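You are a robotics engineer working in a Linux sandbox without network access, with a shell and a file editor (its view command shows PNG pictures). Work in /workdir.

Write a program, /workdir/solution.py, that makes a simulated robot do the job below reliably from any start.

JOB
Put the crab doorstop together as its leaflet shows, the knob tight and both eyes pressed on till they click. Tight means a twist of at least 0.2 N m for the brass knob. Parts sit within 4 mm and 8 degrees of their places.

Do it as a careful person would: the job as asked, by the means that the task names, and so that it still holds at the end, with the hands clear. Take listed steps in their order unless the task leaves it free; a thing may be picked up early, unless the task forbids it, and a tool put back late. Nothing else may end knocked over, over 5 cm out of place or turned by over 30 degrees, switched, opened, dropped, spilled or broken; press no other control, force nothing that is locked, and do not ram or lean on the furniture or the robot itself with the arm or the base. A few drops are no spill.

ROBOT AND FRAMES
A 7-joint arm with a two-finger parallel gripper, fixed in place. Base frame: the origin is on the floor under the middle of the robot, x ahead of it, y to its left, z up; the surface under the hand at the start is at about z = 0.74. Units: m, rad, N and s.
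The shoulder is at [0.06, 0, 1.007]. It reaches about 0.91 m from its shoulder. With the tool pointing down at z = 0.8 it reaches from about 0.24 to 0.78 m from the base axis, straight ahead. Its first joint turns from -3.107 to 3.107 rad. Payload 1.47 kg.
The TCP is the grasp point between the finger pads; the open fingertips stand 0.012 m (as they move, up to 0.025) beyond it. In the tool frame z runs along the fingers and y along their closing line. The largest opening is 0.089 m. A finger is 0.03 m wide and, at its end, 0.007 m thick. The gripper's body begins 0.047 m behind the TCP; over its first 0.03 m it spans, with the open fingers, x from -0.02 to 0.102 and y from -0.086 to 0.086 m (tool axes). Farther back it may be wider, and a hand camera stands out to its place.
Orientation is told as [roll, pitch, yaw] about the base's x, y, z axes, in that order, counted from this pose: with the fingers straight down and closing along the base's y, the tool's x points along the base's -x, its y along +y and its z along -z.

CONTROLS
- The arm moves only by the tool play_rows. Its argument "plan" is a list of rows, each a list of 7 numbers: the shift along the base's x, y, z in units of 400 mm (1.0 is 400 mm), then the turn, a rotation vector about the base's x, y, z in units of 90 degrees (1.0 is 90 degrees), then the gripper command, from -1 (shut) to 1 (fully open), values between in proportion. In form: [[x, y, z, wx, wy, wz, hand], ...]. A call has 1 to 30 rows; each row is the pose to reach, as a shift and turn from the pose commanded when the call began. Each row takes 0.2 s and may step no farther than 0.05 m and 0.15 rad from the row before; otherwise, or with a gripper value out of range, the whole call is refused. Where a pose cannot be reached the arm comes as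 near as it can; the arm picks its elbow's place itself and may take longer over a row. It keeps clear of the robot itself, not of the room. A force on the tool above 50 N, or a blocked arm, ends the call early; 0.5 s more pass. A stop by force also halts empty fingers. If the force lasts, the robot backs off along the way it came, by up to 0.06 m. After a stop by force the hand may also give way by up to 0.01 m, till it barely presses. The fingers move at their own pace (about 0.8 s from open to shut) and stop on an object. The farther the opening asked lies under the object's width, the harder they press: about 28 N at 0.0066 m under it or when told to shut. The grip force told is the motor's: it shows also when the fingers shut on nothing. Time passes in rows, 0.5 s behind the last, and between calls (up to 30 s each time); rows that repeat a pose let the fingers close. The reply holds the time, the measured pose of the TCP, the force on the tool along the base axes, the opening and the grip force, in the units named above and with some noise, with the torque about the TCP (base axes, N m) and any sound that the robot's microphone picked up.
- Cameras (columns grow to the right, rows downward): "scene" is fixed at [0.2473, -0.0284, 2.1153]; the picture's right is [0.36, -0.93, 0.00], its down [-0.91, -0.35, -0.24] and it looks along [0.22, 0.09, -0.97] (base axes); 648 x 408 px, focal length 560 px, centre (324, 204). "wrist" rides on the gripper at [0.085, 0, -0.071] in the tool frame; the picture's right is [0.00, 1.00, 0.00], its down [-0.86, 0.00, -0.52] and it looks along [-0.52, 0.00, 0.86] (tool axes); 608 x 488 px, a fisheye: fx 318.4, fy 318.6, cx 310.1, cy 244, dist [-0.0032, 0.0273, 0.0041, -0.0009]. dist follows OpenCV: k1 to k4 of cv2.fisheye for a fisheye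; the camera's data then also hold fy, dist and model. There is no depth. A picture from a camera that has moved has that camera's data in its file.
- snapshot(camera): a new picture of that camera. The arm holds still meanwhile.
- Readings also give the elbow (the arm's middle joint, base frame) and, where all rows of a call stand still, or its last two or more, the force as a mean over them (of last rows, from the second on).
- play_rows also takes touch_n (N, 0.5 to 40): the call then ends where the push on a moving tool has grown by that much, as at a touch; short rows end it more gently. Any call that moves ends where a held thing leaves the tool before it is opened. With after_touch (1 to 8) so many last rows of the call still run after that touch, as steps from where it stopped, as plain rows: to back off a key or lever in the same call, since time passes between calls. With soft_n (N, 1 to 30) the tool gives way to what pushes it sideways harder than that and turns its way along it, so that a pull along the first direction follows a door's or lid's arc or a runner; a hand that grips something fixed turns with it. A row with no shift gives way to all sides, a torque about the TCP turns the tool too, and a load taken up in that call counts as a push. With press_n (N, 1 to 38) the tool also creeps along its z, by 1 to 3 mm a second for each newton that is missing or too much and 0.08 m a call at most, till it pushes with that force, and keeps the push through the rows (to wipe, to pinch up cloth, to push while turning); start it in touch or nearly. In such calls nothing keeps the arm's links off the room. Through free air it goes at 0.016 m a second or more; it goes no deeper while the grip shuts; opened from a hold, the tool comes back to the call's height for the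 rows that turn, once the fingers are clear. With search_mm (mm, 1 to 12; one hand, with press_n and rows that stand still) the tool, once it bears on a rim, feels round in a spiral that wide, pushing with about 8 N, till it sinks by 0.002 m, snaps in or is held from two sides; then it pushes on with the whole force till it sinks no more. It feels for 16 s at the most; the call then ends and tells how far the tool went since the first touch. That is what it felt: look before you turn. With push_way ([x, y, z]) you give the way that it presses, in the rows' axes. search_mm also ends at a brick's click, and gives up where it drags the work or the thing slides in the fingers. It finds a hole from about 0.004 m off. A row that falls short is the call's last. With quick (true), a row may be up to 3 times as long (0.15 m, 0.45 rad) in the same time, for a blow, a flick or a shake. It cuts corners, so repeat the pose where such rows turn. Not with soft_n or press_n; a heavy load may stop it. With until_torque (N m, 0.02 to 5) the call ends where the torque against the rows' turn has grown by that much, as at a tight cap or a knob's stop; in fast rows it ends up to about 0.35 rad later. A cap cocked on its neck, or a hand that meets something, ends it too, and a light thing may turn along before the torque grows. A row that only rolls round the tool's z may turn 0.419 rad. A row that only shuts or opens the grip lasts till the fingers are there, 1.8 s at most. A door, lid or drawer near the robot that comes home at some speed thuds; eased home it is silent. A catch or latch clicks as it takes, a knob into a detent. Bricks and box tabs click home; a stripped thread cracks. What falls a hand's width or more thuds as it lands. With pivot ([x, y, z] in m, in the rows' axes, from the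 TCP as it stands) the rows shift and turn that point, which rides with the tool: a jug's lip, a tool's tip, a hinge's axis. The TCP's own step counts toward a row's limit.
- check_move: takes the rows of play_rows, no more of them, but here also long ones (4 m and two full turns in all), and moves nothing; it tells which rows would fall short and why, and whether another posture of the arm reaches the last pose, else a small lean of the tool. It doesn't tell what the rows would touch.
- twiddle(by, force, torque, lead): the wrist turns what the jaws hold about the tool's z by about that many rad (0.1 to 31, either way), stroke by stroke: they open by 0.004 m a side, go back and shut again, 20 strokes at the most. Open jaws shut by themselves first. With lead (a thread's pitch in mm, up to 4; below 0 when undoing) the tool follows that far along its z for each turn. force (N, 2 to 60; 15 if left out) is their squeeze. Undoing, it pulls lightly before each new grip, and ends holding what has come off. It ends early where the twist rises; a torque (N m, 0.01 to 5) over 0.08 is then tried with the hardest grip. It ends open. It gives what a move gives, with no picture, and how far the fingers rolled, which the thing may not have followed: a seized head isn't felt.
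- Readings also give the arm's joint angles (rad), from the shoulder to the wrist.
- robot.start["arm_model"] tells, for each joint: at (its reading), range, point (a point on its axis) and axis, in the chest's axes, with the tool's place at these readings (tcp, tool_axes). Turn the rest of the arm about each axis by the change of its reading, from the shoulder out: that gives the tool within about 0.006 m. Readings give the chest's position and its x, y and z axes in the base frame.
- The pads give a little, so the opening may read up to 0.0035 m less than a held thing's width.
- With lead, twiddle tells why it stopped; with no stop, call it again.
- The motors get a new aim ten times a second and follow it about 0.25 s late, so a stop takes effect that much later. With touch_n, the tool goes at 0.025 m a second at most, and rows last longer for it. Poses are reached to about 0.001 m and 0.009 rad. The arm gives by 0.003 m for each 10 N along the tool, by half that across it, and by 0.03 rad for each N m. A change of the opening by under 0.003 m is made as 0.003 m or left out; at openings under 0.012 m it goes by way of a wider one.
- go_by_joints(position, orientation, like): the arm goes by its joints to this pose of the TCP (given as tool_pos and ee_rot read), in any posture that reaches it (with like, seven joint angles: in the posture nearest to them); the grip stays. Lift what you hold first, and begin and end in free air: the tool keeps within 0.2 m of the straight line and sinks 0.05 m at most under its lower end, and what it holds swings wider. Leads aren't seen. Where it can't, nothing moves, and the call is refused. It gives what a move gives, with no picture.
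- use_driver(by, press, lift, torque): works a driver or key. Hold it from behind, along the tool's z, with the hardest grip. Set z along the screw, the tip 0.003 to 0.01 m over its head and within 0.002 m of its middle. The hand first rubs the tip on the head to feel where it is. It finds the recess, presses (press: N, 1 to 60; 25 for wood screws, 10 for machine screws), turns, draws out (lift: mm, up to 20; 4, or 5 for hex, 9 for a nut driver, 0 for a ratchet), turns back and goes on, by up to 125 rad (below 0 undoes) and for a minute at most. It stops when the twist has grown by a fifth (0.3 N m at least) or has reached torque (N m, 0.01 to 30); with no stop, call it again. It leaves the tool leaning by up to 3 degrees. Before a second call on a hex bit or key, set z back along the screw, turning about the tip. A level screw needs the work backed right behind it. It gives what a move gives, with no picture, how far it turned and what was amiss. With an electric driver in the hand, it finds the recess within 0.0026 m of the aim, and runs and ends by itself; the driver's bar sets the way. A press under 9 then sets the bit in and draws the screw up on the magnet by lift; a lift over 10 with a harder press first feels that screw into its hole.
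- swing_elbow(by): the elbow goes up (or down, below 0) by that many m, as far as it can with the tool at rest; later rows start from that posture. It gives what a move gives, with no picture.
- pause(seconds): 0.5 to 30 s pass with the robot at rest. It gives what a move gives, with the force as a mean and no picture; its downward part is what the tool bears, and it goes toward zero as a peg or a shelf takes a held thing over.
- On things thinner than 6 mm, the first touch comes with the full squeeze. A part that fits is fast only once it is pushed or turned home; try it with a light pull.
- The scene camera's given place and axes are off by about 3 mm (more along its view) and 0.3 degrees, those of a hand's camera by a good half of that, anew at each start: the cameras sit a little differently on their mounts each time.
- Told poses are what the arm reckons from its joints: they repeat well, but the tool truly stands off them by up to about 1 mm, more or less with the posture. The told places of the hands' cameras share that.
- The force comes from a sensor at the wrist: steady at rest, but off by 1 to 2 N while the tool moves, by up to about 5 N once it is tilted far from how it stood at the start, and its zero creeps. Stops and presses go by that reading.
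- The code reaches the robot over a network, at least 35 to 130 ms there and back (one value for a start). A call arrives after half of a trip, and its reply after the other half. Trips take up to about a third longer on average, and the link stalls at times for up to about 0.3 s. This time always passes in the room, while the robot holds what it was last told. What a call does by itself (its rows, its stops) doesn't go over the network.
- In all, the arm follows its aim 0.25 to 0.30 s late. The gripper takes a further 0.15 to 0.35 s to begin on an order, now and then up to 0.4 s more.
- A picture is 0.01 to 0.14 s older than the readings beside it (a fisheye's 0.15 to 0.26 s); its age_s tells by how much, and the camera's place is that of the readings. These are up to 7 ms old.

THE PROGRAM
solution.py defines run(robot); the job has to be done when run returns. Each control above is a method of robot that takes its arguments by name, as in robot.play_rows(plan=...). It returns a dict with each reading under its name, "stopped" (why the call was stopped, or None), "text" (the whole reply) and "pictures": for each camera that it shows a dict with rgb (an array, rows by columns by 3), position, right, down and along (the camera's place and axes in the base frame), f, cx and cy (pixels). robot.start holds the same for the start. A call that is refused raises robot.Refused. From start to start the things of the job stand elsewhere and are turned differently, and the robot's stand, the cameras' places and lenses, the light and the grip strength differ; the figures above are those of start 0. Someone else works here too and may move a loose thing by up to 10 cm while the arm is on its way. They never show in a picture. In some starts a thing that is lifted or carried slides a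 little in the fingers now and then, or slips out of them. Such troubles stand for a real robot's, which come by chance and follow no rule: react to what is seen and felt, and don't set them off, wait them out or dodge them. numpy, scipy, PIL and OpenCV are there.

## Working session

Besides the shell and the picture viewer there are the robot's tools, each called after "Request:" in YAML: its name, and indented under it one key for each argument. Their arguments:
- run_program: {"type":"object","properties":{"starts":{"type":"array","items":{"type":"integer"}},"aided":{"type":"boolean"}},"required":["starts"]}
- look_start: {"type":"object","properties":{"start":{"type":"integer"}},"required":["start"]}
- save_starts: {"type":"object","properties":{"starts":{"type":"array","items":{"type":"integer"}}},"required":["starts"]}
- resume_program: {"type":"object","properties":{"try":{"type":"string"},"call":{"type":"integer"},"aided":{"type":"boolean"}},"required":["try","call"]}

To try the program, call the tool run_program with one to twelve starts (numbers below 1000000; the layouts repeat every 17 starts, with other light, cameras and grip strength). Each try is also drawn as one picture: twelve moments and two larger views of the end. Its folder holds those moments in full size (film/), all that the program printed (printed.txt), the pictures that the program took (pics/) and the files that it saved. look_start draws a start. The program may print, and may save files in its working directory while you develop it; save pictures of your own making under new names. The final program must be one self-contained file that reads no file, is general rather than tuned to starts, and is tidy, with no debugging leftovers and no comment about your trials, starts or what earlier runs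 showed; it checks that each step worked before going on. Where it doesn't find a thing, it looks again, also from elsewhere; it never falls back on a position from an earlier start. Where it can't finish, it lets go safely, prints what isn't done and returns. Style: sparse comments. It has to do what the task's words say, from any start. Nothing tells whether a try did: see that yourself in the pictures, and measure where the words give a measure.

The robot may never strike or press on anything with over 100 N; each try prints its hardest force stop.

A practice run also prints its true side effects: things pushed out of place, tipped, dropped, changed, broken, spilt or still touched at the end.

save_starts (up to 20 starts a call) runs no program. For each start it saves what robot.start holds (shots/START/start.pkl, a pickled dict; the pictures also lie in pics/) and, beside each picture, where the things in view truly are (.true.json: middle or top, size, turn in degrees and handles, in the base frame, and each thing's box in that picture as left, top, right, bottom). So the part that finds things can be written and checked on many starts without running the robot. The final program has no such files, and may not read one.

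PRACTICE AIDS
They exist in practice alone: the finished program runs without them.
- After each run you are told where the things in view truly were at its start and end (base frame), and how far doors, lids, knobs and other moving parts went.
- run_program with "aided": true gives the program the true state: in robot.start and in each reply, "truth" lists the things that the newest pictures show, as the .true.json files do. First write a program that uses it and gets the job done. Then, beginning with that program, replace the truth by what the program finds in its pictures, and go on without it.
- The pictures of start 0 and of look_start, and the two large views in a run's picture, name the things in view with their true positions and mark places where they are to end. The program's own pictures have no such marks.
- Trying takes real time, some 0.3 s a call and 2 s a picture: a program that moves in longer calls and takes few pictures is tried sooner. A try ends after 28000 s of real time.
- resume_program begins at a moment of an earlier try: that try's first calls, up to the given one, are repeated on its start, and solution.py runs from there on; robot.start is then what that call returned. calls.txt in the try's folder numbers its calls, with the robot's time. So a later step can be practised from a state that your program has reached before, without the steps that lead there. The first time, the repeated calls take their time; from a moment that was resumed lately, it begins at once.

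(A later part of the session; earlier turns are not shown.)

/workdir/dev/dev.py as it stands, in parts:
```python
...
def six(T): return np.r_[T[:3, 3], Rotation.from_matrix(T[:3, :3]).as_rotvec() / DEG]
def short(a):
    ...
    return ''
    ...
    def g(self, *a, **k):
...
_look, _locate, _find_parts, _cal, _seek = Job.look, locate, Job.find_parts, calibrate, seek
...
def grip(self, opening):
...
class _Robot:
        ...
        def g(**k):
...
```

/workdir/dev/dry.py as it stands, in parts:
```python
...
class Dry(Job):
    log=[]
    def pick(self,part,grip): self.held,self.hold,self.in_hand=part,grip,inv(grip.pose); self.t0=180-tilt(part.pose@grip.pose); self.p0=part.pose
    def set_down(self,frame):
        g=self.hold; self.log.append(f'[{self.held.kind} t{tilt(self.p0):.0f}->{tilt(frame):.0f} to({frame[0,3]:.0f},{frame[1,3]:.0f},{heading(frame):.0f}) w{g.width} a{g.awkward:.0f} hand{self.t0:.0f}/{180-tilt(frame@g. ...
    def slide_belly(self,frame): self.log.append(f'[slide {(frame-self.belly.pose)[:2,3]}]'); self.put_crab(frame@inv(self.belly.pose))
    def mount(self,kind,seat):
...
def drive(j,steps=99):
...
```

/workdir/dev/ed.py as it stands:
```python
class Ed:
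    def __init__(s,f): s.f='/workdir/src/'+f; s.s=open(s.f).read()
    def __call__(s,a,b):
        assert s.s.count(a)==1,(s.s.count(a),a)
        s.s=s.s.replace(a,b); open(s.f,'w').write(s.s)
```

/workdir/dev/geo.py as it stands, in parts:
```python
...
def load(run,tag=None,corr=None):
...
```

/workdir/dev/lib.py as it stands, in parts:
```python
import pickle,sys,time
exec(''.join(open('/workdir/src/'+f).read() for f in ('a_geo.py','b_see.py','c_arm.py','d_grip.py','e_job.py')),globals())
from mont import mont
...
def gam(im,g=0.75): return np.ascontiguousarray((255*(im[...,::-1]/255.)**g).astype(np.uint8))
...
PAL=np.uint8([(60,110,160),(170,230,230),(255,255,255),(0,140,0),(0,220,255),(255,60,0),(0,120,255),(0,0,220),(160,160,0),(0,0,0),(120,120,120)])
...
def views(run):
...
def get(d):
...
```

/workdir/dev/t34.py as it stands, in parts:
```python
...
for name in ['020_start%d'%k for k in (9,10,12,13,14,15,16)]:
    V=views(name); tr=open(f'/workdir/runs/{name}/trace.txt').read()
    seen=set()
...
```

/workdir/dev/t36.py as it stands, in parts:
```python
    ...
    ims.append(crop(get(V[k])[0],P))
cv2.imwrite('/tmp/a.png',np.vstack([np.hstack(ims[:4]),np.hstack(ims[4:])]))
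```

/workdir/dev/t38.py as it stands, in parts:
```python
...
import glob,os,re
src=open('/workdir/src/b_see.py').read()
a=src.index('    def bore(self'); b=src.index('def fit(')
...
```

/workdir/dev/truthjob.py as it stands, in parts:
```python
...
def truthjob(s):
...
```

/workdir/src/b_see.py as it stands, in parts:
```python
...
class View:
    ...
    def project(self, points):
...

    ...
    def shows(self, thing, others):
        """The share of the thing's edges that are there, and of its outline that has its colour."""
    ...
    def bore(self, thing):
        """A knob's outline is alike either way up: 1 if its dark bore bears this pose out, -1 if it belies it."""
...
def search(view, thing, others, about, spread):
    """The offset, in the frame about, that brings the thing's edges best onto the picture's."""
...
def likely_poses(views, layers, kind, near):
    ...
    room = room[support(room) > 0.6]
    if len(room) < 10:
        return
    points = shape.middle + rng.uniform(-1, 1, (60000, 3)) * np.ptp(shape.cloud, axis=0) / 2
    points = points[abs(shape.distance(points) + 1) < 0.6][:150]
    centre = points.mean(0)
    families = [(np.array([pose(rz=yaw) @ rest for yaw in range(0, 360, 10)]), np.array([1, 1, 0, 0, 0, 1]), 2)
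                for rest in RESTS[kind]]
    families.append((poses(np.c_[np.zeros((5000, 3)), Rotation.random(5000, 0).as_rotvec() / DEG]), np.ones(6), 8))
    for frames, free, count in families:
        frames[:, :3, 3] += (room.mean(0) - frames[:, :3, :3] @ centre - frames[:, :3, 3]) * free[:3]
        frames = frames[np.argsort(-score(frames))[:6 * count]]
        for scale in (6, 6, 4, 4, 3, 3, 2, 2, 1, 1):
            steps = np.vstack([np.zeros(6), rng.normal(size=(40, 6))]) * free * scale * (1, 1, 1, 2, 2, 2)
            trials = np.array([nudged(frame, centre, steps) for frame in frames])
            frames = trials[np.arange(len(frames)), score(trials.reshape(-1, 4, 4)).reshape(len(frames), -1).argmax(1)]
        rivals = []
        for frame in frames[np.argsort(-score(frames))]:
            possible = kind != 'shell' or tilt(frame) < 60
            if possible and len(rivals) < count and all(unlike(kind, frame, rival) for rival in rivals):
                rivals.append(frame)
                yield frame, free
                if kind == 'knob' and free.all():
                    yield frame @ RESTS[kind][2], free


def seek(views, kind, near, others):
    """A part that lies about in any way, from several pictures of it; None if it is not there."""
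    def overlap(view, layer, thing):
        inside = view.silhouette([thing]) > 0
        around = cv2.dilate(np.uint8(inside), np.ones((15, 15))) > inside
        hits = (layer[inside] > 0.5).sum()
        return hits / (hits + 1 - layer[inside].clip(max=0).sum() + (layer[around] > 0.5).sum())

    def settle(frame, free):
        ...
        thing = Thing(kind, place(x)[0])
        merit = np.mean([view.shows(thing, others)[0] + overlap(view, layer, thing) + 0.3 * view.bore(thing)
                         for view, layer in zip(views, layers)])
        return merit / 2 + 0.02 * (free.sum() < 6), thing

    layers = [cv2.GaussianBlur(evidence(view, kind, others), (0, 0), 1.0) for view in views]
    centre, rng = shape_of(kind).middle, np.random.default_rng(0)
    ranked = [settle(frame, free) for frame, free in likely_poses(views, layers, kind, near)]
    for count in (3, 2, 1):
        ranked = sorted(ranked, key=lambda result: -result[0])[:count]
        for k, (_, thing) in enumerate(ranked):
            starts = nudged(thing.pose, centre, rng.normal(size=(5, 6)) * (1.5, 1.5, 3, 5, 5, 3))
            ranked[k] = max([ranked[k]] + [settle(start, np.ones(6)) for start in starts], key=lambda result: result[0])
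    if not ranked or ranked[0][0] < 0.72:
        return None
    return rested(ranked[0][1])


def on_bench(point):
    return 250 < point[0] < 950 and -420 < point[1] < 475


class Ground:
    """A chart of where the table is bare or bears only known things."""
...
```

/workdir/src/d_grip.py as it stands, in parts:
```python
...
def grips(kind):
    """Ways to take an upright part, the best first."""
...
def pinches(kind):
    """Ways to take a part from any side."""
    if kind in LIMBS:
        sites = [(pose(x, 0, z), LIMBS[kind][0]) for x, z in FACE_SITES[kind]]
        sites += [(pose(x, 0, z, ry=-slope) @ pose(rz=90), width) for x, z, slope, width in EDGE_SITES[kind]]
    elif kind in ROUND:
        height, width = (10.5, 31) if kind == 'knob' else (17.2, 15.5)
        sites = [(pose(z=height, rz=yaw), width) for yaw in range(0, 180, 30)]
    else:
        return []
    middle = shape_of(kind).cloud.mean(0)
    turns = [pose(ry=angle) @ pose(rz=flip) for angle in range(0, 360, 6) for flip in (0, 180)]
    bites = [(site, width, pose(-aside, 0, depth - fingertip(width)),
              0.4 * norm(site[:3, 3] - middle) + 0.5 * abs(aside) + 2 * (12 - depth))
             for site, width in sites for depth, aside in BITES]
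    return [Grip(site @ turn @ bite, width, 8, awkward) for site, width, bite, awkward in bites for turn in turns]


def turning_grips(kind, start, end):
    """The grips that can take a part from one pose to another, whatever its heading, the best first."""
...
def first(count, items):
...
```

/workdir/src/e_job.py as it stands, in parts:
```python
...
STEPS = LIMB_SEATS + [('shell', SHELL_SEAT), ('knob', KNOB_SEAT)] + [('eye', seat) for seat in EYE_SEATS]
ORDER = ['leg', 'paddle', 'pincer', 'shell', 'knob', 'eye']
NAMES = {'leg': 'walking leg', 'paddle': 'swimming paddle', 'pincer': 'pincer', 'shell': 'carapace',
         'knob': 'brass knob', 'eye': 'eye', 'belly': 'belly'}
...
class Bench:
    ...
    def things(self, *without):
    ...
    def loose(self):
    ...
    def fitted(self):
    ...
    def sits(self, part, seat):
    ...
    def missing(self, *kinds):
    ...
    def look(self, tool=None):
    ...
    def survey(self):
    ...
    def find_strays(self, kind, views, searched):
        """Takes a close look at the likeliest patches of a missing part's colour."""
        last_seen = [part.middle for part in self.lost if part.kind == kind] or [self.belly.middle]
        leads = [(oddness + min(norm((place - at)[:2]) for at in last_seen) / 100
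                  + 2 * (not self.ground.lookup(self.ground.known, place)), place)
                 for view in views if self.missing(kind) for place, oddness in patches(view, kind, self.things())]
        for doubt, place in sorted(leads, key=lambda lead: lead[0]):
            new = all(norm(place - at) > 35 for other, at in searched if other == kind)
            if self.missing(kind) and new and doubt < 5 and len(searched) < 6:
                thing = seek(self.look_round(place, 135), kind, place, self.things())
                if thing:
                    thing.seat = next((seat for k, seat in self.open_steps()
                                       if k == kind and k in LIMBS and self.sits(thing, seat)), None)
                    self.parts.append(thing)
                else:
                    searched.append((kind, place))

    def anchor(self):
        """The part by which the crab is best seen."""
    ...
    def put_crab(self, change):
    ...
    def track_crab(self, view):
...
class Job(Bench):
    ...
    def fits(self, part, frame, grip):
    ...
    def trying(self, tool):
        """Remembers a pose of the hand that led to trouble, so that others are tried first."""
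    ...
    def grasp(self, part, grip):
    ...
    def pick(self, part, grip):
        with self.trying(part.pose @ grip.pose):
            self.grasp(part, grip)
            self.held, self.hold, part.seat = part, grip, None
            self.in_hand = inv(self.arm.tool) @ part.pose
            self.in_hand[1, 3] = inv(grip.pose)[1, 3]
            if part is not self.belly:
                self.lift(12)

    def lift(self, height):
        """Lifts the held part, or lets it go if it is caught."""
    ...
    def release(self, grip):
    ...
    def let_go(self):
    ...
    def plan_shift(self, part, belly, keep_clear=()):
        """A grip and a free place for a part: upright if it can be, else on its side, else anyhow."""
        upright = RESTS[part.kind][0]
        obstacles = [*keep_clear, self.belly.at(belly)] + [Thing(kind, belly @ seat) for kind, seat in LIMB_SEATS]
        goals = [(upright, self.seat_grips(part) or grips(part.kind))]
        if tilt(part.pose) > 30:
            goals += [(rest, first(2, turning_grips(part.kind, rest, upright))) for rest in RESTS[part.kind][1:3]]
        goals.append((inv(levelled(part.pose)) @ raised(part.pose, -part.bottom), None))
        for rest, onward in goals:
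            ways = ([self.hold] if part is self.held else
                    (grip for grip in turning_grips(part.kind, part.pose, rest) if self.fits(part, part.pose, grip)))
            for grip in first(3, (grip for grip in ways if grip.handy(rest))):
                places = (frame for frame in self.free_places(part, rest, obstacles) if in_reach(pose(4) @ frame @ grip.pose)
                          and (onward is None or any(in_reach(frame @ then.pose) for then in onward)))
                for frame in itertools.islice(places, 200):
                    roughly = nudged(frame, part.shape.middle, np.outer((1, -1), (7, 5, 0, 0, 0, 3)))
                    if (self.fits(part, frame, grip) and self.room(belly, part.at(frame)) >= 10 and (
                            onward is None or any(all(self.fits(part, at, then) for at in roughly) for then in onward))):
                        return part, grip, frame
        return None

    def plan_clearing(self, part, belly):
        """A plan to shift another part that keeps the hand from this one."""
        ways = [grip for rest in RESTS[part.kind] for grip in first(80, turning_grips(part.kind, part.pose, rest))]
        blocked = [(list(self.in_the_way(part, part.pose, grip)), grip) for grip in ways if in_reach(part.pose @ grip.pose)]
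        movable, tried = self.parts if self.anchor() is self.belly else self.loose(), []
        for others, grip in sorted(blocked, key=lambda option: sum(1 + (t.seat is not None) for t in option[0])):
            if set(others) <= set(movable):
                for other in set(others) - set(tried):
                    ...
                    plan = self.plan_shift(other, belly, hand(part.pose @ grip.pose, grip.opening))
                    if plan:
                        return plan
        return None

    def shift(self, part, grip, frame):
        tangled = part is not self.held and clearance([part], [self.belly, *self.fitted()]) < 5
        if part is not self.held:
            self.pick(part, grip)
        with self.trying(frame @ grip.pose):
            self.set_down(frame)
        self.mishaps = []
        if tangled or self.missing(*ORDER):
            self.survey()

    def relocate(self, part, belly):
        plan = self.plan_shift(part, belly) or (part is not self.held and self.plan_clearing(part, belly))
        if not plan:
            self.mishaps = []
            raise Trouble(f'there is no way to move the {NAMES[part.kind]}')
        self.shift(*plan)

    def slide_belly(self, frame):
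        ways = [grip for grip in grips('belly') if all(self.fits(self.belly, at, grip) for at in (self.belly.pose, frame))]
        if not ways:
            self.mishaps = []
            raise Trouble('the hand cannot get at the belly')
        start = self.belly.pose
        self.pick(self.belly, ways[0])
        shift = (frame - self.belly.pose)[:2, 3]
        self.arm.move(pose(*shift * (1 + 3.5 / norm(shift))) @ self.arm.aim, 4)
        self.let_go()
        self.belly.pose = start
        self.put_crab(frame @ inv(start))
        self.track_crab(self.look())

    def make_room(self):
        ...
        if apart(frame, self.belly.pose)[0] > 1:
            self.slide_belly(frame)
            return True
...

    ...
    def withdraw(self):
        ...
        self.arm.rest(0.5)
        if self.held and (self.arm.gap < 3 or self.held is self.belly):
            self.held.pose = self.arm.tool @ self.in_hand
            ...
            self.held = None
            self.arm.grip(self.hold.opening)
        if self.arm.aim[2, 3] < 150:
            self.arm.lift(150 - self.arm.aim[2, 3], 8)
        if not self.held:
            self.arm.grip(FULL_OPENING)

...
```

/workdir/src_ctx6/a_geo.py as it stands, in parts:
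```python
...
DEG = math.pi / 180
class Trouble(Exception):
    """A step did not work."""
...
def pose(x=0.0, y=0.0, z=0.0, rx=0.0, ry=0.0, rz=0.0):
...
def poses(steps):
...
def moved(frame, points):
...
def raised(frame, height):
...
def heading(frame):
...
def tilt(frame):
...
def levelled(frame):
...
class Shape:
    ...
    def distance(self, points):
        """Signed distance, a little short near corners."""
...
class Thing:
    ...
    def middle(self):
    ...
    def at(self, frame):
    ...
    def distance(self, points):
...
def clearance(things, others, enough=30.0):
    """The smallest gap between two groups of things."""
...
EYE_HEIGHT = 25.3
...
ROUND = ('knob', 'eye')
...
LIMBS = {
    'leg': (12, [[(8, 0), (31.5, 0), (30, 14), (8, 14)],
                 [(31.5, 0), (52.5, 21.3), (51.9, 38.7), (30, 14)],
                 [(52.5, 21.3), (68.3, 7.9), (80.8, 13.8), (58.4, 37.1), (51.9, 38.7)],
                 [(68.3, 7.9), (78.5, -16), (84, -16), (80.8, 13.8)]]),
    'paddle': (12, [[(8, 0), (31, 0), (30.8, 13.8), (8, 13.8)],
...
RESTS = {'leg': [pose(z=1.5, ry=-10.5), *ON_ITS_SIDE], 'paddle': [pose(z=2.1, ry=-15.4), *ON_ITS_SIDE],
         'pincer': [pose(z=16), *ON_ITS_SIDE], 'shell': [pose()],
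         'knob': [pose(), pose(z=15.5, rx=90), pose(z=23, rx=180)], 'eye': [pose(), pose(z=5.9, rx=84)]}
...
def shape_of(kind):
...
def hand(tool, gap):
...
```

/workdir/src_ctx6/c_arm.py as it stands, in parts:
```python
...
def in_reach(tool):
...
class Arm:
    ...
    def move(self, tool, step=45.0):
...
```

```bash
cd /workdir/dev; cat > t39.py <<'E'
exec(open("lib.py").read())
import glob,os,re
for d in sorted(glob.glob('/workdir/runs/0[12][0-9]_start*')):
    name=os.path.basename(d)
    if not name.startswith(('017','018','019','020','021')) or not os.path.exists(d+'/views.pkl'): continue
    tr=open(d+'/trace.txt').read(); L=list(re.finditer(r'seek knob \[([^\]]*)\] v (\d+) (\S+)',tr))[:7]
    if not L: continue
    f=open(d+'/views.pkl','rb'); V=[]
    try:
        while len(V)<=int(L[-1][2])+2: V.append(pickle.load(f))
    except EOFError: pass
    for m in L:
        k=int(m[2]); G=[get(V[k+i]) for i in range(3)]; vs=[g[0] for g in G]
        r=_seek(vs,'knob',np.array(m[1].split(),float),G[0][1])
        old=m[3]; to=tilt(pose(*map(float,old[5:-1].split(',')))) if old!='NONE' else -1
        print(name,k,old[:22],round(to),'->',r and (short(r)[:22],round(tilt(r.pose)),[(round(v.shows(r,G[0][1])[0],2),v.bore(r)) for v in vs]))
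E
python t39.py
```

```text
017_start0 61 NONE -1 -> None
017_start0 64 knob[704.5,40.4,62.6,1 20 -> ('knob[700.5,39.9,62.1,1', 1, [(0.96, 0), (0.88, 0), (0.94, 0)])
017_start0 71 knob[703.4,42.3,63.9,1 17 -> None
017_start0 78 knob[701.2,40.0,62.1,0 1 -> ('knob[693.5,46.3,70.1,7', 76, [(0.53, 0), (0.55, 0), (0.48, 0)])
021_start10 71 knob[672.1,-211.7,0.0, 0 -> ('knob[672.1,-211.7,0.0,', 0, [(0.77, 0), (0.85, 0), (0.79, 0)])
021_start10 78 NONE -1 -> None
021_start10 82 knob[665.8,39.2,45.8,0 21 -> None
021_start10 89 NONE -1 -> None
021_start10 92 NONE -1 -> ('knob[663.7,37.4,64.2,3', 148, [(0.7, 1), (0.87, 1), (0.86, 1)])
021_start10 96 knob[666.2,39.1,46.1,1 21 -> None
021_start15 69 knob[646.5,-68.8,15.5, 90 -> ('knob[646.4,-68.8,15.5,', 90, [(0.59, 0), (0.75, 0), (0.77, 0)])
```

```bash
cd /workdir/dev; cat > t40.py <<'E'
exec(open("lib.py").read())
src=open('/workdir/src/b_see.py').read()
a=src.index('def seek('); b=src.index('def on_bench')
ns={}; exec(src[a:b].replace("    for count in (3, 2, 1):","    print([(round(m,2),round(tilt(t.pose)),t.middle.round().tolist()) for m,t in sorted(ranked,key=lambda r:-r[0])[:4]],len(ranked))\n    for count in (3, 2, 1):").replace("    if not ranked or","    print(ranked and (round(ranked[0][0],2),[(round(v.shows(ranked[0][1],others)[0],2),round(overlap(v,l,ranked[0][1]),2),v.bore(ranked[0][1])) for v,l in zip(views,layers)]))\n    if not ranked or"),globals(),ns)
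rows=[]
for name,ks in (('021_start10',[(78,(678,42,15)),(96,(663.8,9.7,15))]),('017_start0',[(71,None),(78,None)])):
    import re
    V=views(name); tr=open(f'/workdir/runs/{name}/trace.txt').read()
    for k,_ in ks:
        P=np.array(re.search(r'seek knob \[([^\]]*)\] v %d '%k,tr)[1].split(),float); print(name,k,P)
        G=[get(V[k+i]) for i in range(3)]; vs=[g[0] for g in G]
        ns['seek'](vs,'knob',P,G[0][1])
        row=[]
        for v in vs:
            c=v.project(np.array((666,39,55.) if name[1]=='2' else (702,40,72.))).astype(int); r=50
            for im in (gam(v.rgb),PAL[v.labels]):
                row.append(cv2.resize(cv2.copyMakeBorder(im,r,r,r,r,0)[c[1]:c[1]+2*r,c[0]:c[0]+2*r],(200,200)))
        rows.append(np.hstack(row))
cv2.imwrite('/tmp/a.png',np.vstack(rows))
E
python t40.py | sed 's/np.float[0-9]*//g'
```

```text
021_start10 78 [677.95  42.12  15.  ]
[((0.52), 108, [665.0, 41.0, 52.0]), ((0.51), 112, [666.0, 42.0, 52.0]), ((0.5), 68, [666.0, 43.0, 53.0]), ((0.49), 74, [665.0, 43.0, 50.0])] 20
((0.67), [(0.7, (0.92), -1), (0.49, (0.92), -1), (0.47, (0.85), 1)])
021_start10 96 [663.77   9.68  15.  ]
[((0.6), 31, [666.0, 43.0, 58.0]), ((0.59), 63, [667.0, 42.0, 55.0]), ((0.59), 127, [666.0, 44.0, 53.0]), ((0.57), 46, [665.0, 43.0, 55.0])] 14
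((0.68), [(0.75, (0.97), -1), (0.67, (0.92), -1), (0.69, (0.95), -1)])
017_start0 71 [723.44  38.65  15.  ]
[((0.7), 121, [701.0, 41.0, 73.0]), ((0.67), 126, [701.0, 40.0, 74.0]), ((0.63), 110, [699.0, 39.0, 69.0]), ((0.63), 59, [701.0, 39.0, 73.0])] 18
((0.71), [(0.5, (0.89), 0), (0.44, (0.88), 0), (0.58, (0.98), 0)])
017_start0 78 [723.31  38.38  15.  ]
[((0.68), 76, [702.0, 39.0, 73.0]), ((0.67), 64, [699.0, 39.0, 68.0]), ((0.66), 88, [704.0, 40.0, 73.0]), ((0.65), 110, [702.0, 38.0, 72.0])] 20
((0.73), [(0.56, (0.91), 0), (0.64, (0.93), 0), (0.54, (0.79), 0)])
```

View /tmp/a.png

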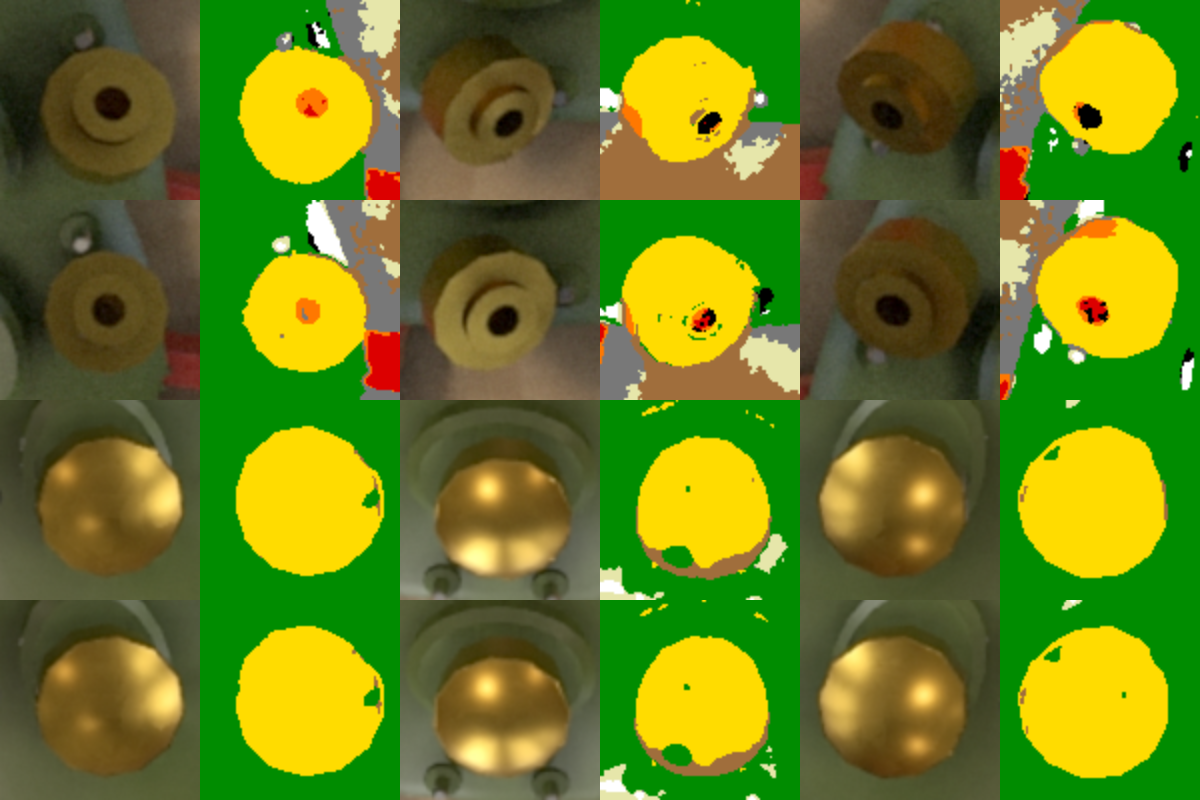

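```bash
cd /workdir/dev; python - <<'E'
exec(open('ed.py').read())
rep=Ed('b_see.py')
rep('''                if kind == 'knob' and free.all():
                    yield frame @ RESTS[kind][2], free
''','')
rep('''    families.append((poses(np.c_[np.zeros((5000, 3)), Rotation.random(5000, 0).as_rotvec() / DEG]), np.ones(6), 8))
''','''    # Colour says little of how a round part is turned, so all turns of it are kept.
    draws, keep, turn = (200, 40, 0) if kind in ROUND else (5000, 8, 2)
    families.append((poses(np.c_[np.zeros((draws, 3)), Rotation.random(draws, 0).as_rotvec() / DEG]), np.ones(6), keep))
''')
rep("* free * scale * (1, 1, 1, 2, 2, 2)","* free * scale * np.repeat((1, turn), 3)")
E
time python t39.py; cat t8.py | head -30
```

```text
017_start0 61 NONE -1 -> ('knob[701.0,39.9,61.7,1', 1, [(0.92, 0), (0.83, 0), (0.88, 0)])
017_start0 64 knob[704.5,40.4,62.6,1 20 -> ('knob[700.5,39.9,62.0,1', 1, [(0.96, 0), (0.88, 0), (0.9, 0)])
017_start0 71 knob[703.4,42.3,63.9,1 17 -> ('knob[701.0,39.9,62.1,0', 1, [(0.87, 0), (0.79, 0), (0.81, 0)])
017_start0 78 knob[701.2,40.0,62.1,0 1 -> ('knob[701.2,39.9,62.2,0', 1, [(0.94, 0), (0.77, 0), (0.75, 0)])
021_start10 71 knob[672.1,-211.7,0.0, 0 -> ('knob[672.1,-211.6,0.0,', 0, [(0.77, 0), (0.79, 0), (0.87, 0)])
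021_start10 78 NONE -1 -> ('knob[663.9,37.5,64.8,3', 148, [(0.76, 1), (0.89, 1), (0.8, 1)])
021_start10 82 knob[665.8,39.2,45.8,0 21 -> ('knob[664.0,37.6,64.3,3', 148, [(0.72, 1), (0.77, 1), (0.82, 1)])
021_start10 89 NONE -1 -> ('knob[663.8,37.5,64.4,3', 148, [(0.62, 1), (0.84, 1), (0.8, 1)])
021_start10 92 NONE -1 -> ('knob[663.7,37.5,64.4,3', 148, [(0.73, 1), (0.89, 1), (0.84, 1)])
021_start10 96 knob[666.2,39.1,46.1,1 21 -> ('knob[664.2,37.5,64.6,3', 148, [(0.75, 1), (0.82, 1), (0.82, 1)])
021_start15 69 knob[646.5,-68.8,15.5, 90 -> ('knob[646.5,-68.8,15.5,', 90, [(0.56, 0), (0.79, 0), (0.77, 0)])
exec(open("lib.py").read())
import sys
for run in sys.argv[1:]:
    V=views(run); log=pickle.load(open(f'/workdir/runs/{run}/drops.pkl','rb')); strays=[]; out=[]
    first_things=get(V[6])[1]; G=Ground([get(V[k]|{'err':V[6]['err']})[0] for k in range(3)],[t for t in first_things if t.kind!='leaflet'])
    for kind,c,n0,t in log:
        far=[get(V[n0+k])[0] for k in range(3)]; close=[get(V[n0+3+k])[0] for k in range(3)]; things=get(V[n0+3])[1]
        others=things+strays
        P=[(p,sz+2*(not G.lookup(G.known,p))) for v in far for p,sz in patches(v,kind,others)]
        near=min(P,key=lambda q:norm(q[0]-c))[0] if P else c
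        th=_seek(close,kind,near,others)
        if th is None: print(kind,'NONE'); continue
        print(f"{kind:7s} true {[round(o,1) for p,o in P if norm((p-c)[:2])<35]} false {sorted(round(o,1) for p,o in P if norm((p-c)[:2])>=35)[:4]} err {(th.middle-c).round(1)} tilt {tilt(th.pose):.0f}/{t['tilt']}")
        out.append((kind,th.pose,[(o.kind,o.pose) for o in things],[(o.kind,o.pose) for o in strays]))
        strays.append(th)
    pickle.dump((out,G.known),open(f'/tmp/{run}.pkl','wb'))
    cv2.imwrite(f'../v/{run}.png',np.uint8(np.clip(G.gaps(first_things),0,60)*3+G.known*60)[::-1,::-1])
real	1m9.894s
user	1m8.977s
sys	0m2.381s
```

```bash
cd /workdir/dev; (python t8.py 013_start5 013_start8 013_start9 > /tmp/t8.txt 2>&1 &) ; cat > state.py <<'E'
import sys; _n=__name__; __name__='x'; exec(open("dry.py").read()); __name__=_n
class R0:
    start=dict(finger_gap=.089,ee_rot=[0,0,0],tool_pos=[.45,0,1.0]); Refused=KeyError
Dry.survey=lambda self: None
def state(run,k=-1):
    V=views(run); v,T,h=get(V[k]); j=Job(R0); j.__class__=Dry; j.log=[]
    for t in T:
        if t.kind=='belly': j.belly=t
        elif t.kind=='leaflet': j.leaflet=t
        elif t.kind=='board': j.boards.append(t)
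        else:
            if t.seat is not None: t.seat=[s for k_,s in STEPS if np.allclose(s,t.seat) and k_==t.kind][0]
            j.parts.append(t)
    j.ground=Ground([get(V[i]|{'err':V[6]['err']})[0] for i in range(3)],[t for t in get(V[6])[1] if t.kind!='leaflet'])
    return j
E
cat > t41.py <<'E'
exec(open("state.py").read())
j=state('021_start3'); p=[t for t in j.loose() if t.kind=='paddle'][0]; print(short(p),p.bottom,six(inv(levelled(p.pose))@p.pose))
for rest in RESTS['paddle']:
    G=first(500,turning_grips('paddle',p.pose,rest)); print(len(G),[(g.width,round(g.awkward),round(180-tilt(p.pose@g.pose)),round(180-tilt(rest@g.pose)),j.fits(p,p.pose,g)) for g in G[:5]])
# stable poses of each limb
for kind in LIMBS:
    sh=shape_of(kind); rng=np.random.default_rng(0); P=sh.middle+rng.uniform(-1,1,(200000,3))*np.ptp(sh.cloud,axis=0)/2; com=P[sh.distance(P)<0].mean(0)
    H=ConvexHull(np.vstack(sh.corners)); out=set()
    for eq,s in zip(H.equations,H.simplices):
        A=H.points[s]; q=com-eq[:3]*(eq[:3]@com+eq[3]); w=np.linalg.lstsq(np.r_[A.T,[np.ones(3)]],np.r_[q,1],rcond=None)[0]
        if w.min()>-1e-6: out.add((tuple((-eq[:3]).round(2).tolist()),round(-(eq[:3]@com+eq[3]),1)))
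    print(kind,com,out)
E
python t41.py | sed 's/np.float[0-9]*//g'
```

```text
Traceback (most recent call last):
  File "/workdir/dev/t41.py", line 2, in <module>
    j=state('021_start3'); p=[t for t in j.loose() if t.kind=='paddle'][0]; print(short(p),p.bottom,six(inv(levelled(p.pose))@p.pose))
                             ~~~~~~~~~~~~~~~~~~~~~~~~~~~~~~~~~~~~~~~~~~^^^
IndexError: list index out of range
```

```bash
cd /workdir/dev; sed -i "s/j=state('021_start3')/j=state('021_start3',-2)/" t41.py; python t41.py | sed 's/np.float[0-9]*//g'
```

```text
paddle[588.3,58.0,15.6,41.9,-161.1,5.6] 0.0 [   0.      0.     15.56 -178.34   -0.06  -21.86]
0 []
0 []
0 []
leg [41.37  0.02 12.27] {((0.18, -0.0, 0.98), (21.0)), ((-0.72, 0.0, -0.69), (29.5)), ((-0.03, -1.0, -0.0), (7.1)), ((0.38, -0.0, -0.92), (20.4)), ((-0.03, 1.0, -0.0), (7.1)), ((1.0, 0.0, 0.0), (49.4))}
paddle [44.35 -0.01  6.84] {((-0.8, -0.0, 0.6), (32.2)), ((-0.03, -1.0, -0.0), (7.0)), ((0.27, -0.0, 0.96), (20.5)), ((-0.03, 1.0, -0.0), (7.0)), ((0.24, 0.0, -0.97), (19.3)), ((1.0, 0.0, 0.0), (52.4)), ((-0.98, -0.0, -0.2), (35.1))}
pincer [52.57 -0.   11.74] {((-0.4, 0.0, 0.92), (28.2)), ((-0.99, 0.0, -0.14), (51.0)), ((1.0, 0.0, 0.0), (60.6)), ((-0.01, -1.0, 0.0), (7.5)), ((-0.0, 0.0, 1.0), (27.7)), ((0.4, -0.0, -0.92), (26.5)), ((-0.01, 1.0, -0.0), (7.5))}
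```

```bash
cd /workdir/dev; cat /tmp/t8.txt | cut -c1-120 | awk '{print $1, $NF, $(NF-5), $(NF-4), $(NF-3), $(NF-2)}' | tr '\n' ';'; echo; cat truthjob.py; grep -n -B2 -A12 "slide_belly" ../runs/021_start3/trace.txt | sed -n 1,16p | cut -c1-170
```

```text
from lay import things as _th
class R: start={'finger_gap':.089,'ee_rot':[0,0,0],'tool_pos':[.45,0,1],'joint angles':[0]*7}
def truthjob(s):
    j=Job(R); j.belly=Thing('belly',pose(720,40,rz=-90)); j.belly_home=j.belly.pose; j.foreign=[]
    for t in _th(s):
        k=TN.get(t['name']); c=np.array(t['centre'])*1000-(0,0,740)
        if k and k!='belly':
            sh=shape_of(k); j.parts.append(Thing(k,pose(*c,rz=t['yaw'])@pose(*-sh.middle)))
        elif t['name']=='crab leaflet': j.leaflet=Thing('leaflet',pose(*c[:2],rz=t['yaw']+90)@pose(-93))
        elif t['name']!='crab belly' and t['name']!='peg board': j.foreign.append(t)
    for side in (1,-1):
        L=[p for p in j.parts if p.kind in LIMBS and np.sign(p.pose[1,3]-40)==side]
        if len(L)==5: j.boards.append(Thing('board',pose(*np.mean([p.pose[:2,3] for p in L],0),rz=heading(L[0].pose))))
        else: print('  board?',s,side,len(L))
    L={0:(814,30,4),1:(821,2,0),2:(851,40,0),5:(851,40,0),8:(851,40,0),3:(817,-14,-4),9:(833,50,0)}.get(s)
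    if L: j.leaflet=Thing('leaflet',pose(L[0],L[1],rz=L[2]))
    return j
5-[ 21    36]   mount error [ 0.62 -0.77  0.65 -0.22  0.14  0.09] belly [720.08  39.85   0.     0.     0.   -90.07]
6-[ 21    36]   found belly[720.1,39.9,0.0,0.0,0.0,-90.1] leaflet[817.3,-13.3,0.0,0.0,0.0,-4.0] board[587.2,204.4,0.0,-0.0,-0.0,-156.4] board[659.1,-198.2,0.0,0.0,0.0,157
7:[ 21    36] slide_belly [705.1,44.9,0.0,0.0,0.0,-90.1]
8-[ 21    36]  pick belly[720.1,39.9,0.0,0.0,0.0,-90.1] grip(w8,awk0,[0.0,0.0,70.5,127.3,127.3,-0.0])
9-[ 24    63]   v6 grasp belly[720.6,39.6,-0.0,-0.1,0.1,-90.1] d [ 0.21  0.49 -0.01 -0.1  -0.02 -0.  ] shows [0.83 0.99] 239
10-[ 28    68]   play_rows {'touch_n': 6} z 70.9 F [0.3 0.1 0.1] Tz 0.0 gap 0.0216 
11-[ 29    69]   shut on 8.0
12-[ 34    75]  v7 track_crab belly[705.9,43.2,0.2,-0.0,0.0,-90.2] d [ 1.68  0.84  0.2  -0.   -0.   -0.09] shows [0.83 0.99] 241
13-[ 34    75] pick leg[615.2,140.2,22.0,-0.0,0.0,-156.8] grip(w12,awk0,[34.0,0.0,24.5,0.0,180.0,0.0])
14-[ 37    92]  v8 grasp leg[615.5,140.3,21.7,-0.0,0.0,-156.4] d [-0.31  0.04 -0.28 -0.01 -0.01  0.32] shows [1.   0.88] 47
15-[ 41    98]  play_rows {'touch_n': 6} z 46.4 F [0.2 0.1 0.2] Tz -0.01 gap 0.0216 
16-[ 42    99]  shut on 12.0
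17-[ 43   100]  play_rows {'touch_n': 10} z 58.5 F [ 0.   0.1 -0.1] Tz -0.01 gap 0.012 
18-[ 43   100] mount leg [-59.0,-23.0,16.0,-0.0,-0.0,-155.0]
19-[ 43   100]  lower [-59.0,-23.0,16.0,-0.0,-0.0,-155.0] 
--
```

```bash
cd /workdir/dev; python - <<'E'
exec(open('ed.py').read())
rep=Ed('d_grip.py')
rep('''        height, width = (10.5, 31) if kind == 'knob' else (17.2, 15.5)
        sites = [(pose(z=height, rz=yaw), width) for yaw in range(0, 180, 30)]
''','''        height, width, length = (10.5, 31, 23) if kind == 'knob' else (17.2, 15.5, EYE_HEIGHT)
        sites = [(pose(z=height, rz=yaw), width) for yaw in range(0, 180, 15)] + [(pose(z=length / 2, rx=90), length)]
''')
rep=Ed('e_job.py')
rep("if k == kind and k in LIMBS and self.sits(thing, seat)), None)","if k == kind and k not in ROUND and self.sits(thing, seat)), None)")
rep('''        goals.append((inv(levelled(part.pose)) @ raised(part.pose, -part.bottom), None))
''','''        # A limb that is left leaning falls on its side.
        for lean in (40, -40, 0) if part.kind in LIMBS and abs(part.pose[2, 1]) < 0.5 else (0,):
            laid = part.at(pose(rx=lean) @ pose(rz=-heading(part.pose @ pose(rz=90)) + 90) @ part.pose)
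            goals.append((inv(levelled(laid.pose)) @ raised(laid.pose, -laid.bottom), None))
''')
rep('''            self.held, self.hold, part.seat = part, grip, None
            self.in_hand = inv(self.arm.tool) @ part.pose
            self.in_hand[1, 3] = inv(grip.pose)[1, 3]
            if part is not self.belly:
                self.lift(12)
''','''            self.held, self.hold, part.seat = part, grip, None
            self.in_hand = inv(self.arm.tool) @ part.pose
            self.in_hand[1, 3] = inv(grip.pose)[1, 3]
            self.lift(12)
''')
rep("        if tangled or self.missing(*ORDER):","        if tangled or tilt(frame) > 30 or self.missing(*ORDER):")
rep('''        if not plan:
            self.mishaps = []
            raise Trouble(f'there is no way to move the {NAMES[part.kind]}')
        self.shift(*plan)

    def slide_belly(self, frame):
        ways = [grip for grip in grips('belly') if all(self.fits(self.belly, at, grip) for at in (self.belly.pose, frame))]
        if not ways:
            self.mishaps = []
            raise Trouble('the hand cannot get at the belly')
        start = self.belly.pose
        self.pick(self.belly, ways[0])
        shift = (frame - self.belly.pose)[:2, 3]
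        self.arm.move(pose(*shift * (1 + 3.5 / norm(shift))) @ self.arm.aim, 4)
        self.let_go()
        self.belly.pose = start
        self.put_crab(frame @ inv(start))
        self.track_crab(self.look())
''','''        if plan:
            return self.shift(*plan)
        shift = None if part is self.held else self.plan_escape(part)
        if not shift:
            self.mishaps = []
            raise Trouble(f'there is no way to move the {NAMES[part.kind]}')
        self.slide_crab(shift)
        self.survey()

    def slide_crab(self, shift):
        handle = self.anchor()
        ways = [grip for grip in grips(handle.kind)
                if all(self.fits(handle, at, grip) for at in (handle.pose, pose(*shift) @ handle.pose))]
        if not ways:
            self.mishaps = []
            raise Trouble('the hand cannot get at the crab')
        with self.trying(handle.pose @ ways[0].pose):
            self.grasp(handle, ways[0])
        self.arm.move(pose(*np.multiply(shift, 1 + 3.5 / norm(shift))) @ self.arm.aim, 4)
        self.release(ways[0])
        self.put_crab(pose(*shift))
        self.track_crab(self.look())
''')
rep("            self.slide_belly(frame)","            self.slide_crab((frame - self.belly.pose)[:2, 3])")
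rep('''    def shift(self, part, grip, frame):
''','''    def plan_escape(self, part):
        """A slide of the crab that gets it clear of a part which lies between its limbs."""
        def gap(shift, things, enough):
            return clearance([t.at(pose(*shift) @ t.pose) for t in crab], things, enough)

        crab = [self.belly, *self.fitted()]
        others = self.things(part, *crab)
        least, spare = gap((0, 0), [part], 30), min(2, gap((0, 0), others, 2))
        shifts = [(x, y) for x in range(-80, 1, 10) for y in range(-80, 81, 10)]
        for merit, shift in sorted(((gap(s, [part], 30) - norm(s) / 10, s) for s in shifts), reverse=True):
            way = np.outer((0.25, 0.5, 0.75, 1), shift)
            if merit > least + 2 and all(gap(s, others, 2) >= spare and gap(s, [part], 0) > -4 for s in way):
                return shift
        return None

    def shift(self, part, grip, frame):
''')
rep("        if self.held and (self.arm.gap < 3 or self.held is self.belly):","        if self.held and self.arm.gap < 3:")
rep('''            self.arm.grip(self.hold.opening)
        if self.arm.aim[2, 3] < 150:
''','''            self.arm.grip(self.hold.opening)
        elif not self.held and self.arm.opening == 0:
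            self.arm.grip(self.arm.gap + 10)
        if self.arm.aim[2, 3] < 150:
''')
E
sed -i 's/slide_belly/slide_crab/' dev.py s.sh; python - <<'E'
s=open('dry.py').read()
s=s.replace("def slide_belly(self,frame): self.log.append(f'[slide {(frame-self.belly.pose)[:2,3]}]'); self.put_crab(frame@inv(self.belly.pose))","def survey(self): pass\n    def slide_crab(self,shift):\n        h=self.anchor(); ok=any(all(self.fits(h,at,g) for at in (h.pose,pose(*shift)@h.pose)) for g in grips(h.kind))\n        if not ok: raise Trouble('cannot get at the crab')\n        self.log.append(f'[slide {np.round(shift).tolist()}]'); self.put_crab(pose(*shift))")
s=s.replace("self.held.pose=frame; self.held=None","self.held.pose=frame if min(abs(tilt(frame)-tilt(r)) for r in RESTS[self.held.kind])<3 or self.held.kind in ROUND else levelled(frame)@RESTS[self.held.kind][1+(frame[2,1]<0)]; self.held=None")
s=s.replace("def pick(self,part,grip): self.held","def pick(self,part,grip): part.seat=None; self.held")
open('dry.py','w').write(s)
E
cat > t42.py <<'E'
exec(open("state.py").read())
for run,k in (('021_start3',-2),('021_start15',-1),('021_start6',-1),('020_start15',-1)):
    j=state(run,k); print(run,drive(j,3),flush=True)
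E
python t42.py; cat /tmp/t8.txt | cut -c1-120 | sed 's/np.float[0-9]*//g; s/true.*err//' | tr '\n' ';'
```

```text
021_start3 [paddle t166->138 to(590,54,-151) w12 a11 hand2/40] [paddle t90->90 to(544,17,179) w14 a21 hand1/1] [paddle t90->15 to(542,23,179) w40.5 a36 hand61/40] pa4 pi pi 21s
021_start15 [knob t90->90 to(596,16,-133) w23 a14 hand0/0] [knob t90->0 to(588,24,107) w31 a25 hand24/66] kn ey14 ey21 9s
021_start6 TROUBLE there is no way to move the eye 92s
020_start15 [leg t82->90 to(612,41,165) w14 a40 hand20/13] [leg t90->10 to(606,31,165) w11.5 a29 hand61/43] le le le 3s
leg      [1.  1.8 0.3] tilt 90/90;pincer   [-0.3 -0.6  0.3] tilt 79/79;paddle   [ 1.2  0.7 -0.2] tilt 52/54;leg      [ 1.4 -1.7 -0.5] tilt 92/90;eye      [-0.  -0.3  ;knob     [ 0.4  0.  -0.1] tilt 168/167;leg      [ 1.3  0.9 -0.6] tilt 93/92;pincer   [0.2 1.1 0.8] tilt 81/81;paddle   [ 0.9  0.6 -0.8] tilt 2/0;shell    [ 0.3  0.5 -0.3] tilt 13/13;leg      [ 0.5 -1.5  0.1] tilt 98/97;pincer   [ 0.2  0.9 -1. ] tilt 90/90;paddle   [ 0.2 -0.2 -0.7] tilt 140/140;leg      [ 0.  -0.2 -3. ] tilt 1/0;leg      [ 1.  -0.3 -1.6] tilt 43/43;pincer   [ 0.3 -0.2 -1.4] tilt 1/0;paddle   [-0.4 -0.4 -1.1] tilt 15/15;shell    [-0.4  0.   0.3] tilt 6/6;leg      [ 1.5  0.8 -1.2] tilt 1/0;pincer   [1.7 0.5 0.1] tilt 102/104;paddle   [ 1.2 -0.2  0.4] tilt 6/6;leg      [0.7 2.8 1.3] tilt 103/104;knob     [1.1 0.6 0.5] tilt 0/0;leg      [2.1 0.9 0.3] tilt 90/90;pincer   [1.7 0.4 0.5] tilt 115/113;paddle   [ 1.2  1.3 -0.2] tilt 1/0;shell    [1.1 0.5 0.5] tilt 0/0;
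```

```bash
cd /workdir/dev; cat >> state.py <<'E'
def plan_view(j,extra=(),s=1.2):
    im=np.full((int(520*s),int(800*s),3),230,np.uint8); C={'leg':(255,80,0),'paddle':(0,130,255),'pincer':(0,0,200),'shell':(0,130,0),'knob':(0,200,230),'eye':(0,0,0),'belly':(150,170,170),'board':(90,130,170),'leaflet':(255,255,255),'hand':(200,0,200)}
    for t in [*j.things(),*extra]:
        for c in t.shape.corners:
            P=moved(t.pose,c); cv2.fillConvexPoly(im,cv2.convexHull(np.int32(np.c_[420-P[:,1],900-P[:,0]]*s)),C[t.kind])
    return im
E
cat > t43.py <<'E'
exec(open("state.py").read())
j=state('021_start6'); p=[t for t in j.loose() if t.kind=='eye'][0]; print(short(p))
cv2.imwrite('/tmp/a.png',plan_view(j))
crab=[j.belly,*j.fitted()]; others=j.things(p,*crab)
g=lambda s,T,e: clearance([t.at(pose(*s)@t.pose) for t in crab],T,e)
for x in (10,0,-10,-20,-30): print(x,[(round(g((x,y),[p],30)),round(g((x,y),others,9))) for y in range(0,81,10)])
for back in (0,):
  for gr in grips('eye')[:24]:
    tool=p.pose@gr.pose; print(round(clearance([hand(tool,gr.width)[0]],crab),1),round(clearance([hand(tool,gr.opening)[0]],crab),1),round(clearance([hand(tool,gr.opening)[1]],crab),1),in_reach(tool),end=' | ')
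E
python t43.py | sed 's/np.float[0-9]*//g'
```

```text
eye[699.7,-69.8,0.0,0.0,0.0,-88.5]
10 [(8, 7), (11, 7), (13, 6), (13, 4), (13, 3), (13, 1), (15, -2), (18, -2), (23, -5)]
0 [(5, 9), (7, 5), (5, 2), (3, -1), (3, -2), (6, -4), (13, -5), (17, -7), (23, -8)]
-10 [(0, 9), (6, 7), (-2, -1), (-4, -4), (-5, -5), (4, -8), (13, -8), (17, -8), (23, -8)]
-20 [(-1, 9), (6, 9), (-2, 2), (-4, -6), (-5, -8), (4, -8), (12, -7), (17, -6), (23, -7)]
-30 [(2, 9), (6, 9), (1, 6), (-1, -3), (0, -7), (4, -7), (12, -7), (16, -6), (22, -6)]
-9.5 -10.3 8.5 True | -10.7 -9.8 8.9 True | -6.2 -6.6 8.1 True | -9.0 -8.2 9.1 True | -6.5 -7.0 8.1 True | -6.7 -5.8 8.5 False | -6.7 -5.8 8.5 True | -6.5 -7.0 8.1 True | -9.0 -8.2 9.7 True | -6.2 -6.6 6.1 True | -10.7 -9.8 -1.8 True | -8.6 -8.9 9.7 True | -8.9 -8.8 8.8 True | -9.1 -8.3 8.2 True | -8.9 -8.6 11.5 True | -6.3 -6.7 7.9 True | -6.5 -5.6 8.0 False | -6.4 -5.2 8.6 True | -6.2 -6.8 7.4 True | -7.1 -6.4 8.0 True | -6.2 -6.1 7.9 True | -9.6 -9.3 11.6 True | -7.2 -7.2 10.7 True | -6.9 -6.8 6.7 True | 
```

View /tmp/a.png

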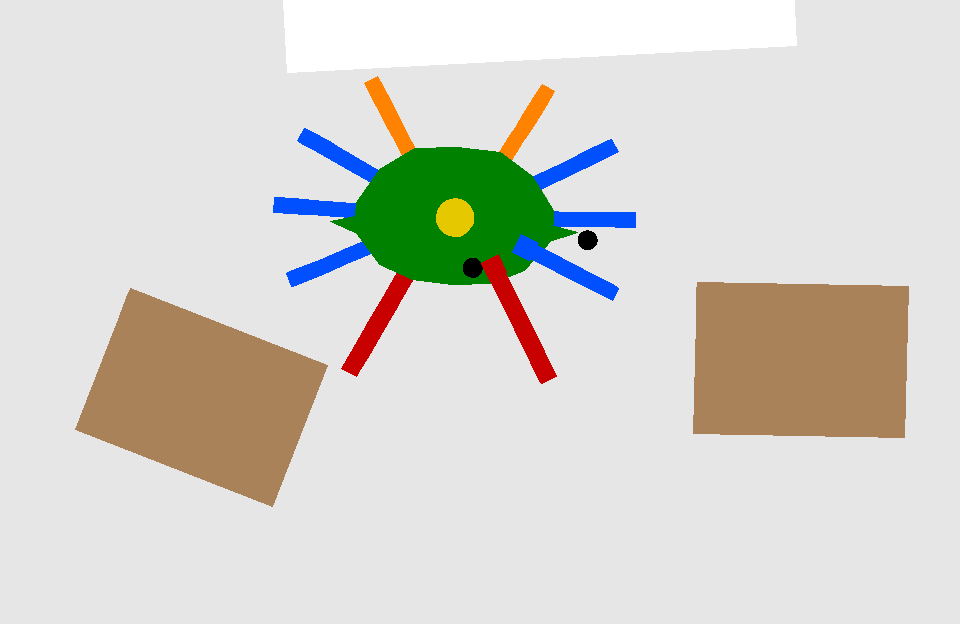

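```bash
cd /workdir/dev; python - <<'E'
exec(open('ed.py').read())
rep=Ed('e_job.py')
s=rep.s; a=s.index('    def plan_escape'); b=s.index('    def shift(self')
rep(s[a:b],'''    def plan_escape(self, part):
        """Slides that free a part between the limbs: the crab backs off, or shoves it outwards and returns."""
        def gap(shift, things, enough):
            return clearance([t.at(pose(*shift) @ t.pose) for t in crab], things, enough)

        crab = [self.belly, *self.fitted()]
        others = self.things(part, *crab)
        if gap((0, 0), [part], 25) == 25 or part.bottom > 5:
            return []
        spare = gap((0, 0), others, 2)
        shifts = [shift for shift in np.mgrid[-90:91:10, -90:91:10].reshape(2, -1).T
                  if all(gap(shift * share, others, 2) >= spare for share in (1, 0.7, 0.35))]
        back = max((shift for shift in shifts if shift[0] <= 0), key=lambda s: gap(s, [part], 30) - norm(s) / 10)
        if gap(back, [part], 30) > 25:
            return [back]
        outwards = (part.middle - self.belly.middle)[:2]
        shove = max(shifts, key=lambda shift: shift @ outwards / norm(outwards) - norm(shift) / 2)
        return [shift for shift in (shove, back - shove) if shift.any()]

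''')
rep('''        shift = None if part is self.held else self.plan_escape(part)
        if not shift:
''','''        slides = [] if part is self.held else self.plan_escape(part)
        if not slides:
''')
rep('''        self.slide_crab(shift)
        self.survey()
''','''        for shift in slides:
            self.slide_crab(shift)
        self.survey()
''')
E
cat > t44.py <<'E'
exec(open("state.py").read())
import cProfile,pstats
j=state('021_start6'); p=[t for t in j.loose() if t.kind=='eye'][0]
t=time.time(); print(j.plan_escape(p),time.time()-t)
t=time.time(); cProfile.run('print(j.plan_shift(p,j.belly.pose)); print(time.time()-t); print(j.plan_clearing(p,j.belly.pose))','/tmp/prof'); print(time.time()-t); pstats.Stats('/tmp/prof').sort_stats('cumtime').print_stats(16)
for s in range(17): print(s,[(t['name'],*np.round(np.array(t['centre'][:2])*1000).astype(int).tolist()) for t in truthjob(s).foreign if abs(t['centre'][1])<.43])
E
python t44.py | grep -v "^$" | cut -c1-150
```

```text
[array([ 20, -90]), array([-20, 100])] 1.6737802028656006
None
51.591423988342285
None
52.79083776473999
Thu Dec 31 17:19:05 2026    /tmp/prof
         28407481 function calls (28407327 primitive calls) in 52.789 seconds
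   Ordered by: cumulative time
   List reduced from 191 to 16 due to restriction <16>
   ncalls  tottime  percall  cumtime  percall filename:lineno(function)
        1    0.000    0.000   52.789   52.789 {built-in method builtins.exec}
        1    0.000    0.000   52.789   52.789 <string>:1(<module>)
        1    0.000    0.000   51.591   51.591 <string>:1489(plan_shift)
        4    0.000    0.000   50.576   12.644 <string>:1083(first)
        2    0.000    0.000   50.308   25.154 <string>:1503(<genexpr>)
        2    0.010    0.005   50.308   25.154 <string>:1502(<genexpr>)
     7623    0.042    0.000   48.152    0.006 <string>:1364(fits)
   101104    0.859    0.000   47.657    0.000 <string>:177(clearance)
    10964    0.061    0.000   47.179    0.004 <string>:1361(<genexpr>)
10893/10739    0.006    0.000   46.321    0.004 {built-in method builtins.any}
   342310    0.363    0.000   43.024    0.000 <string>:173(distance)
   342310   10.878    0.000   37.978    0.000 <string>:138(distance)
  2473205   25.695    0.000   25.695    0.000 {method 'reduce' of 'numpy.ufunc' objects}
  1711019    0.547    0.000   25.272    0.000 {method 'max' of 'numpy.ndarray' objects}
  1517297    5.088    0.000    5.329    0.000 <string>:40(moved)
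0 []
1 []
2 []
3 []
4 []
5 []
6 []
7 []
8 []
9 []
10 []
11 []
12 []
13 []
14 []
15 []
16 []
```

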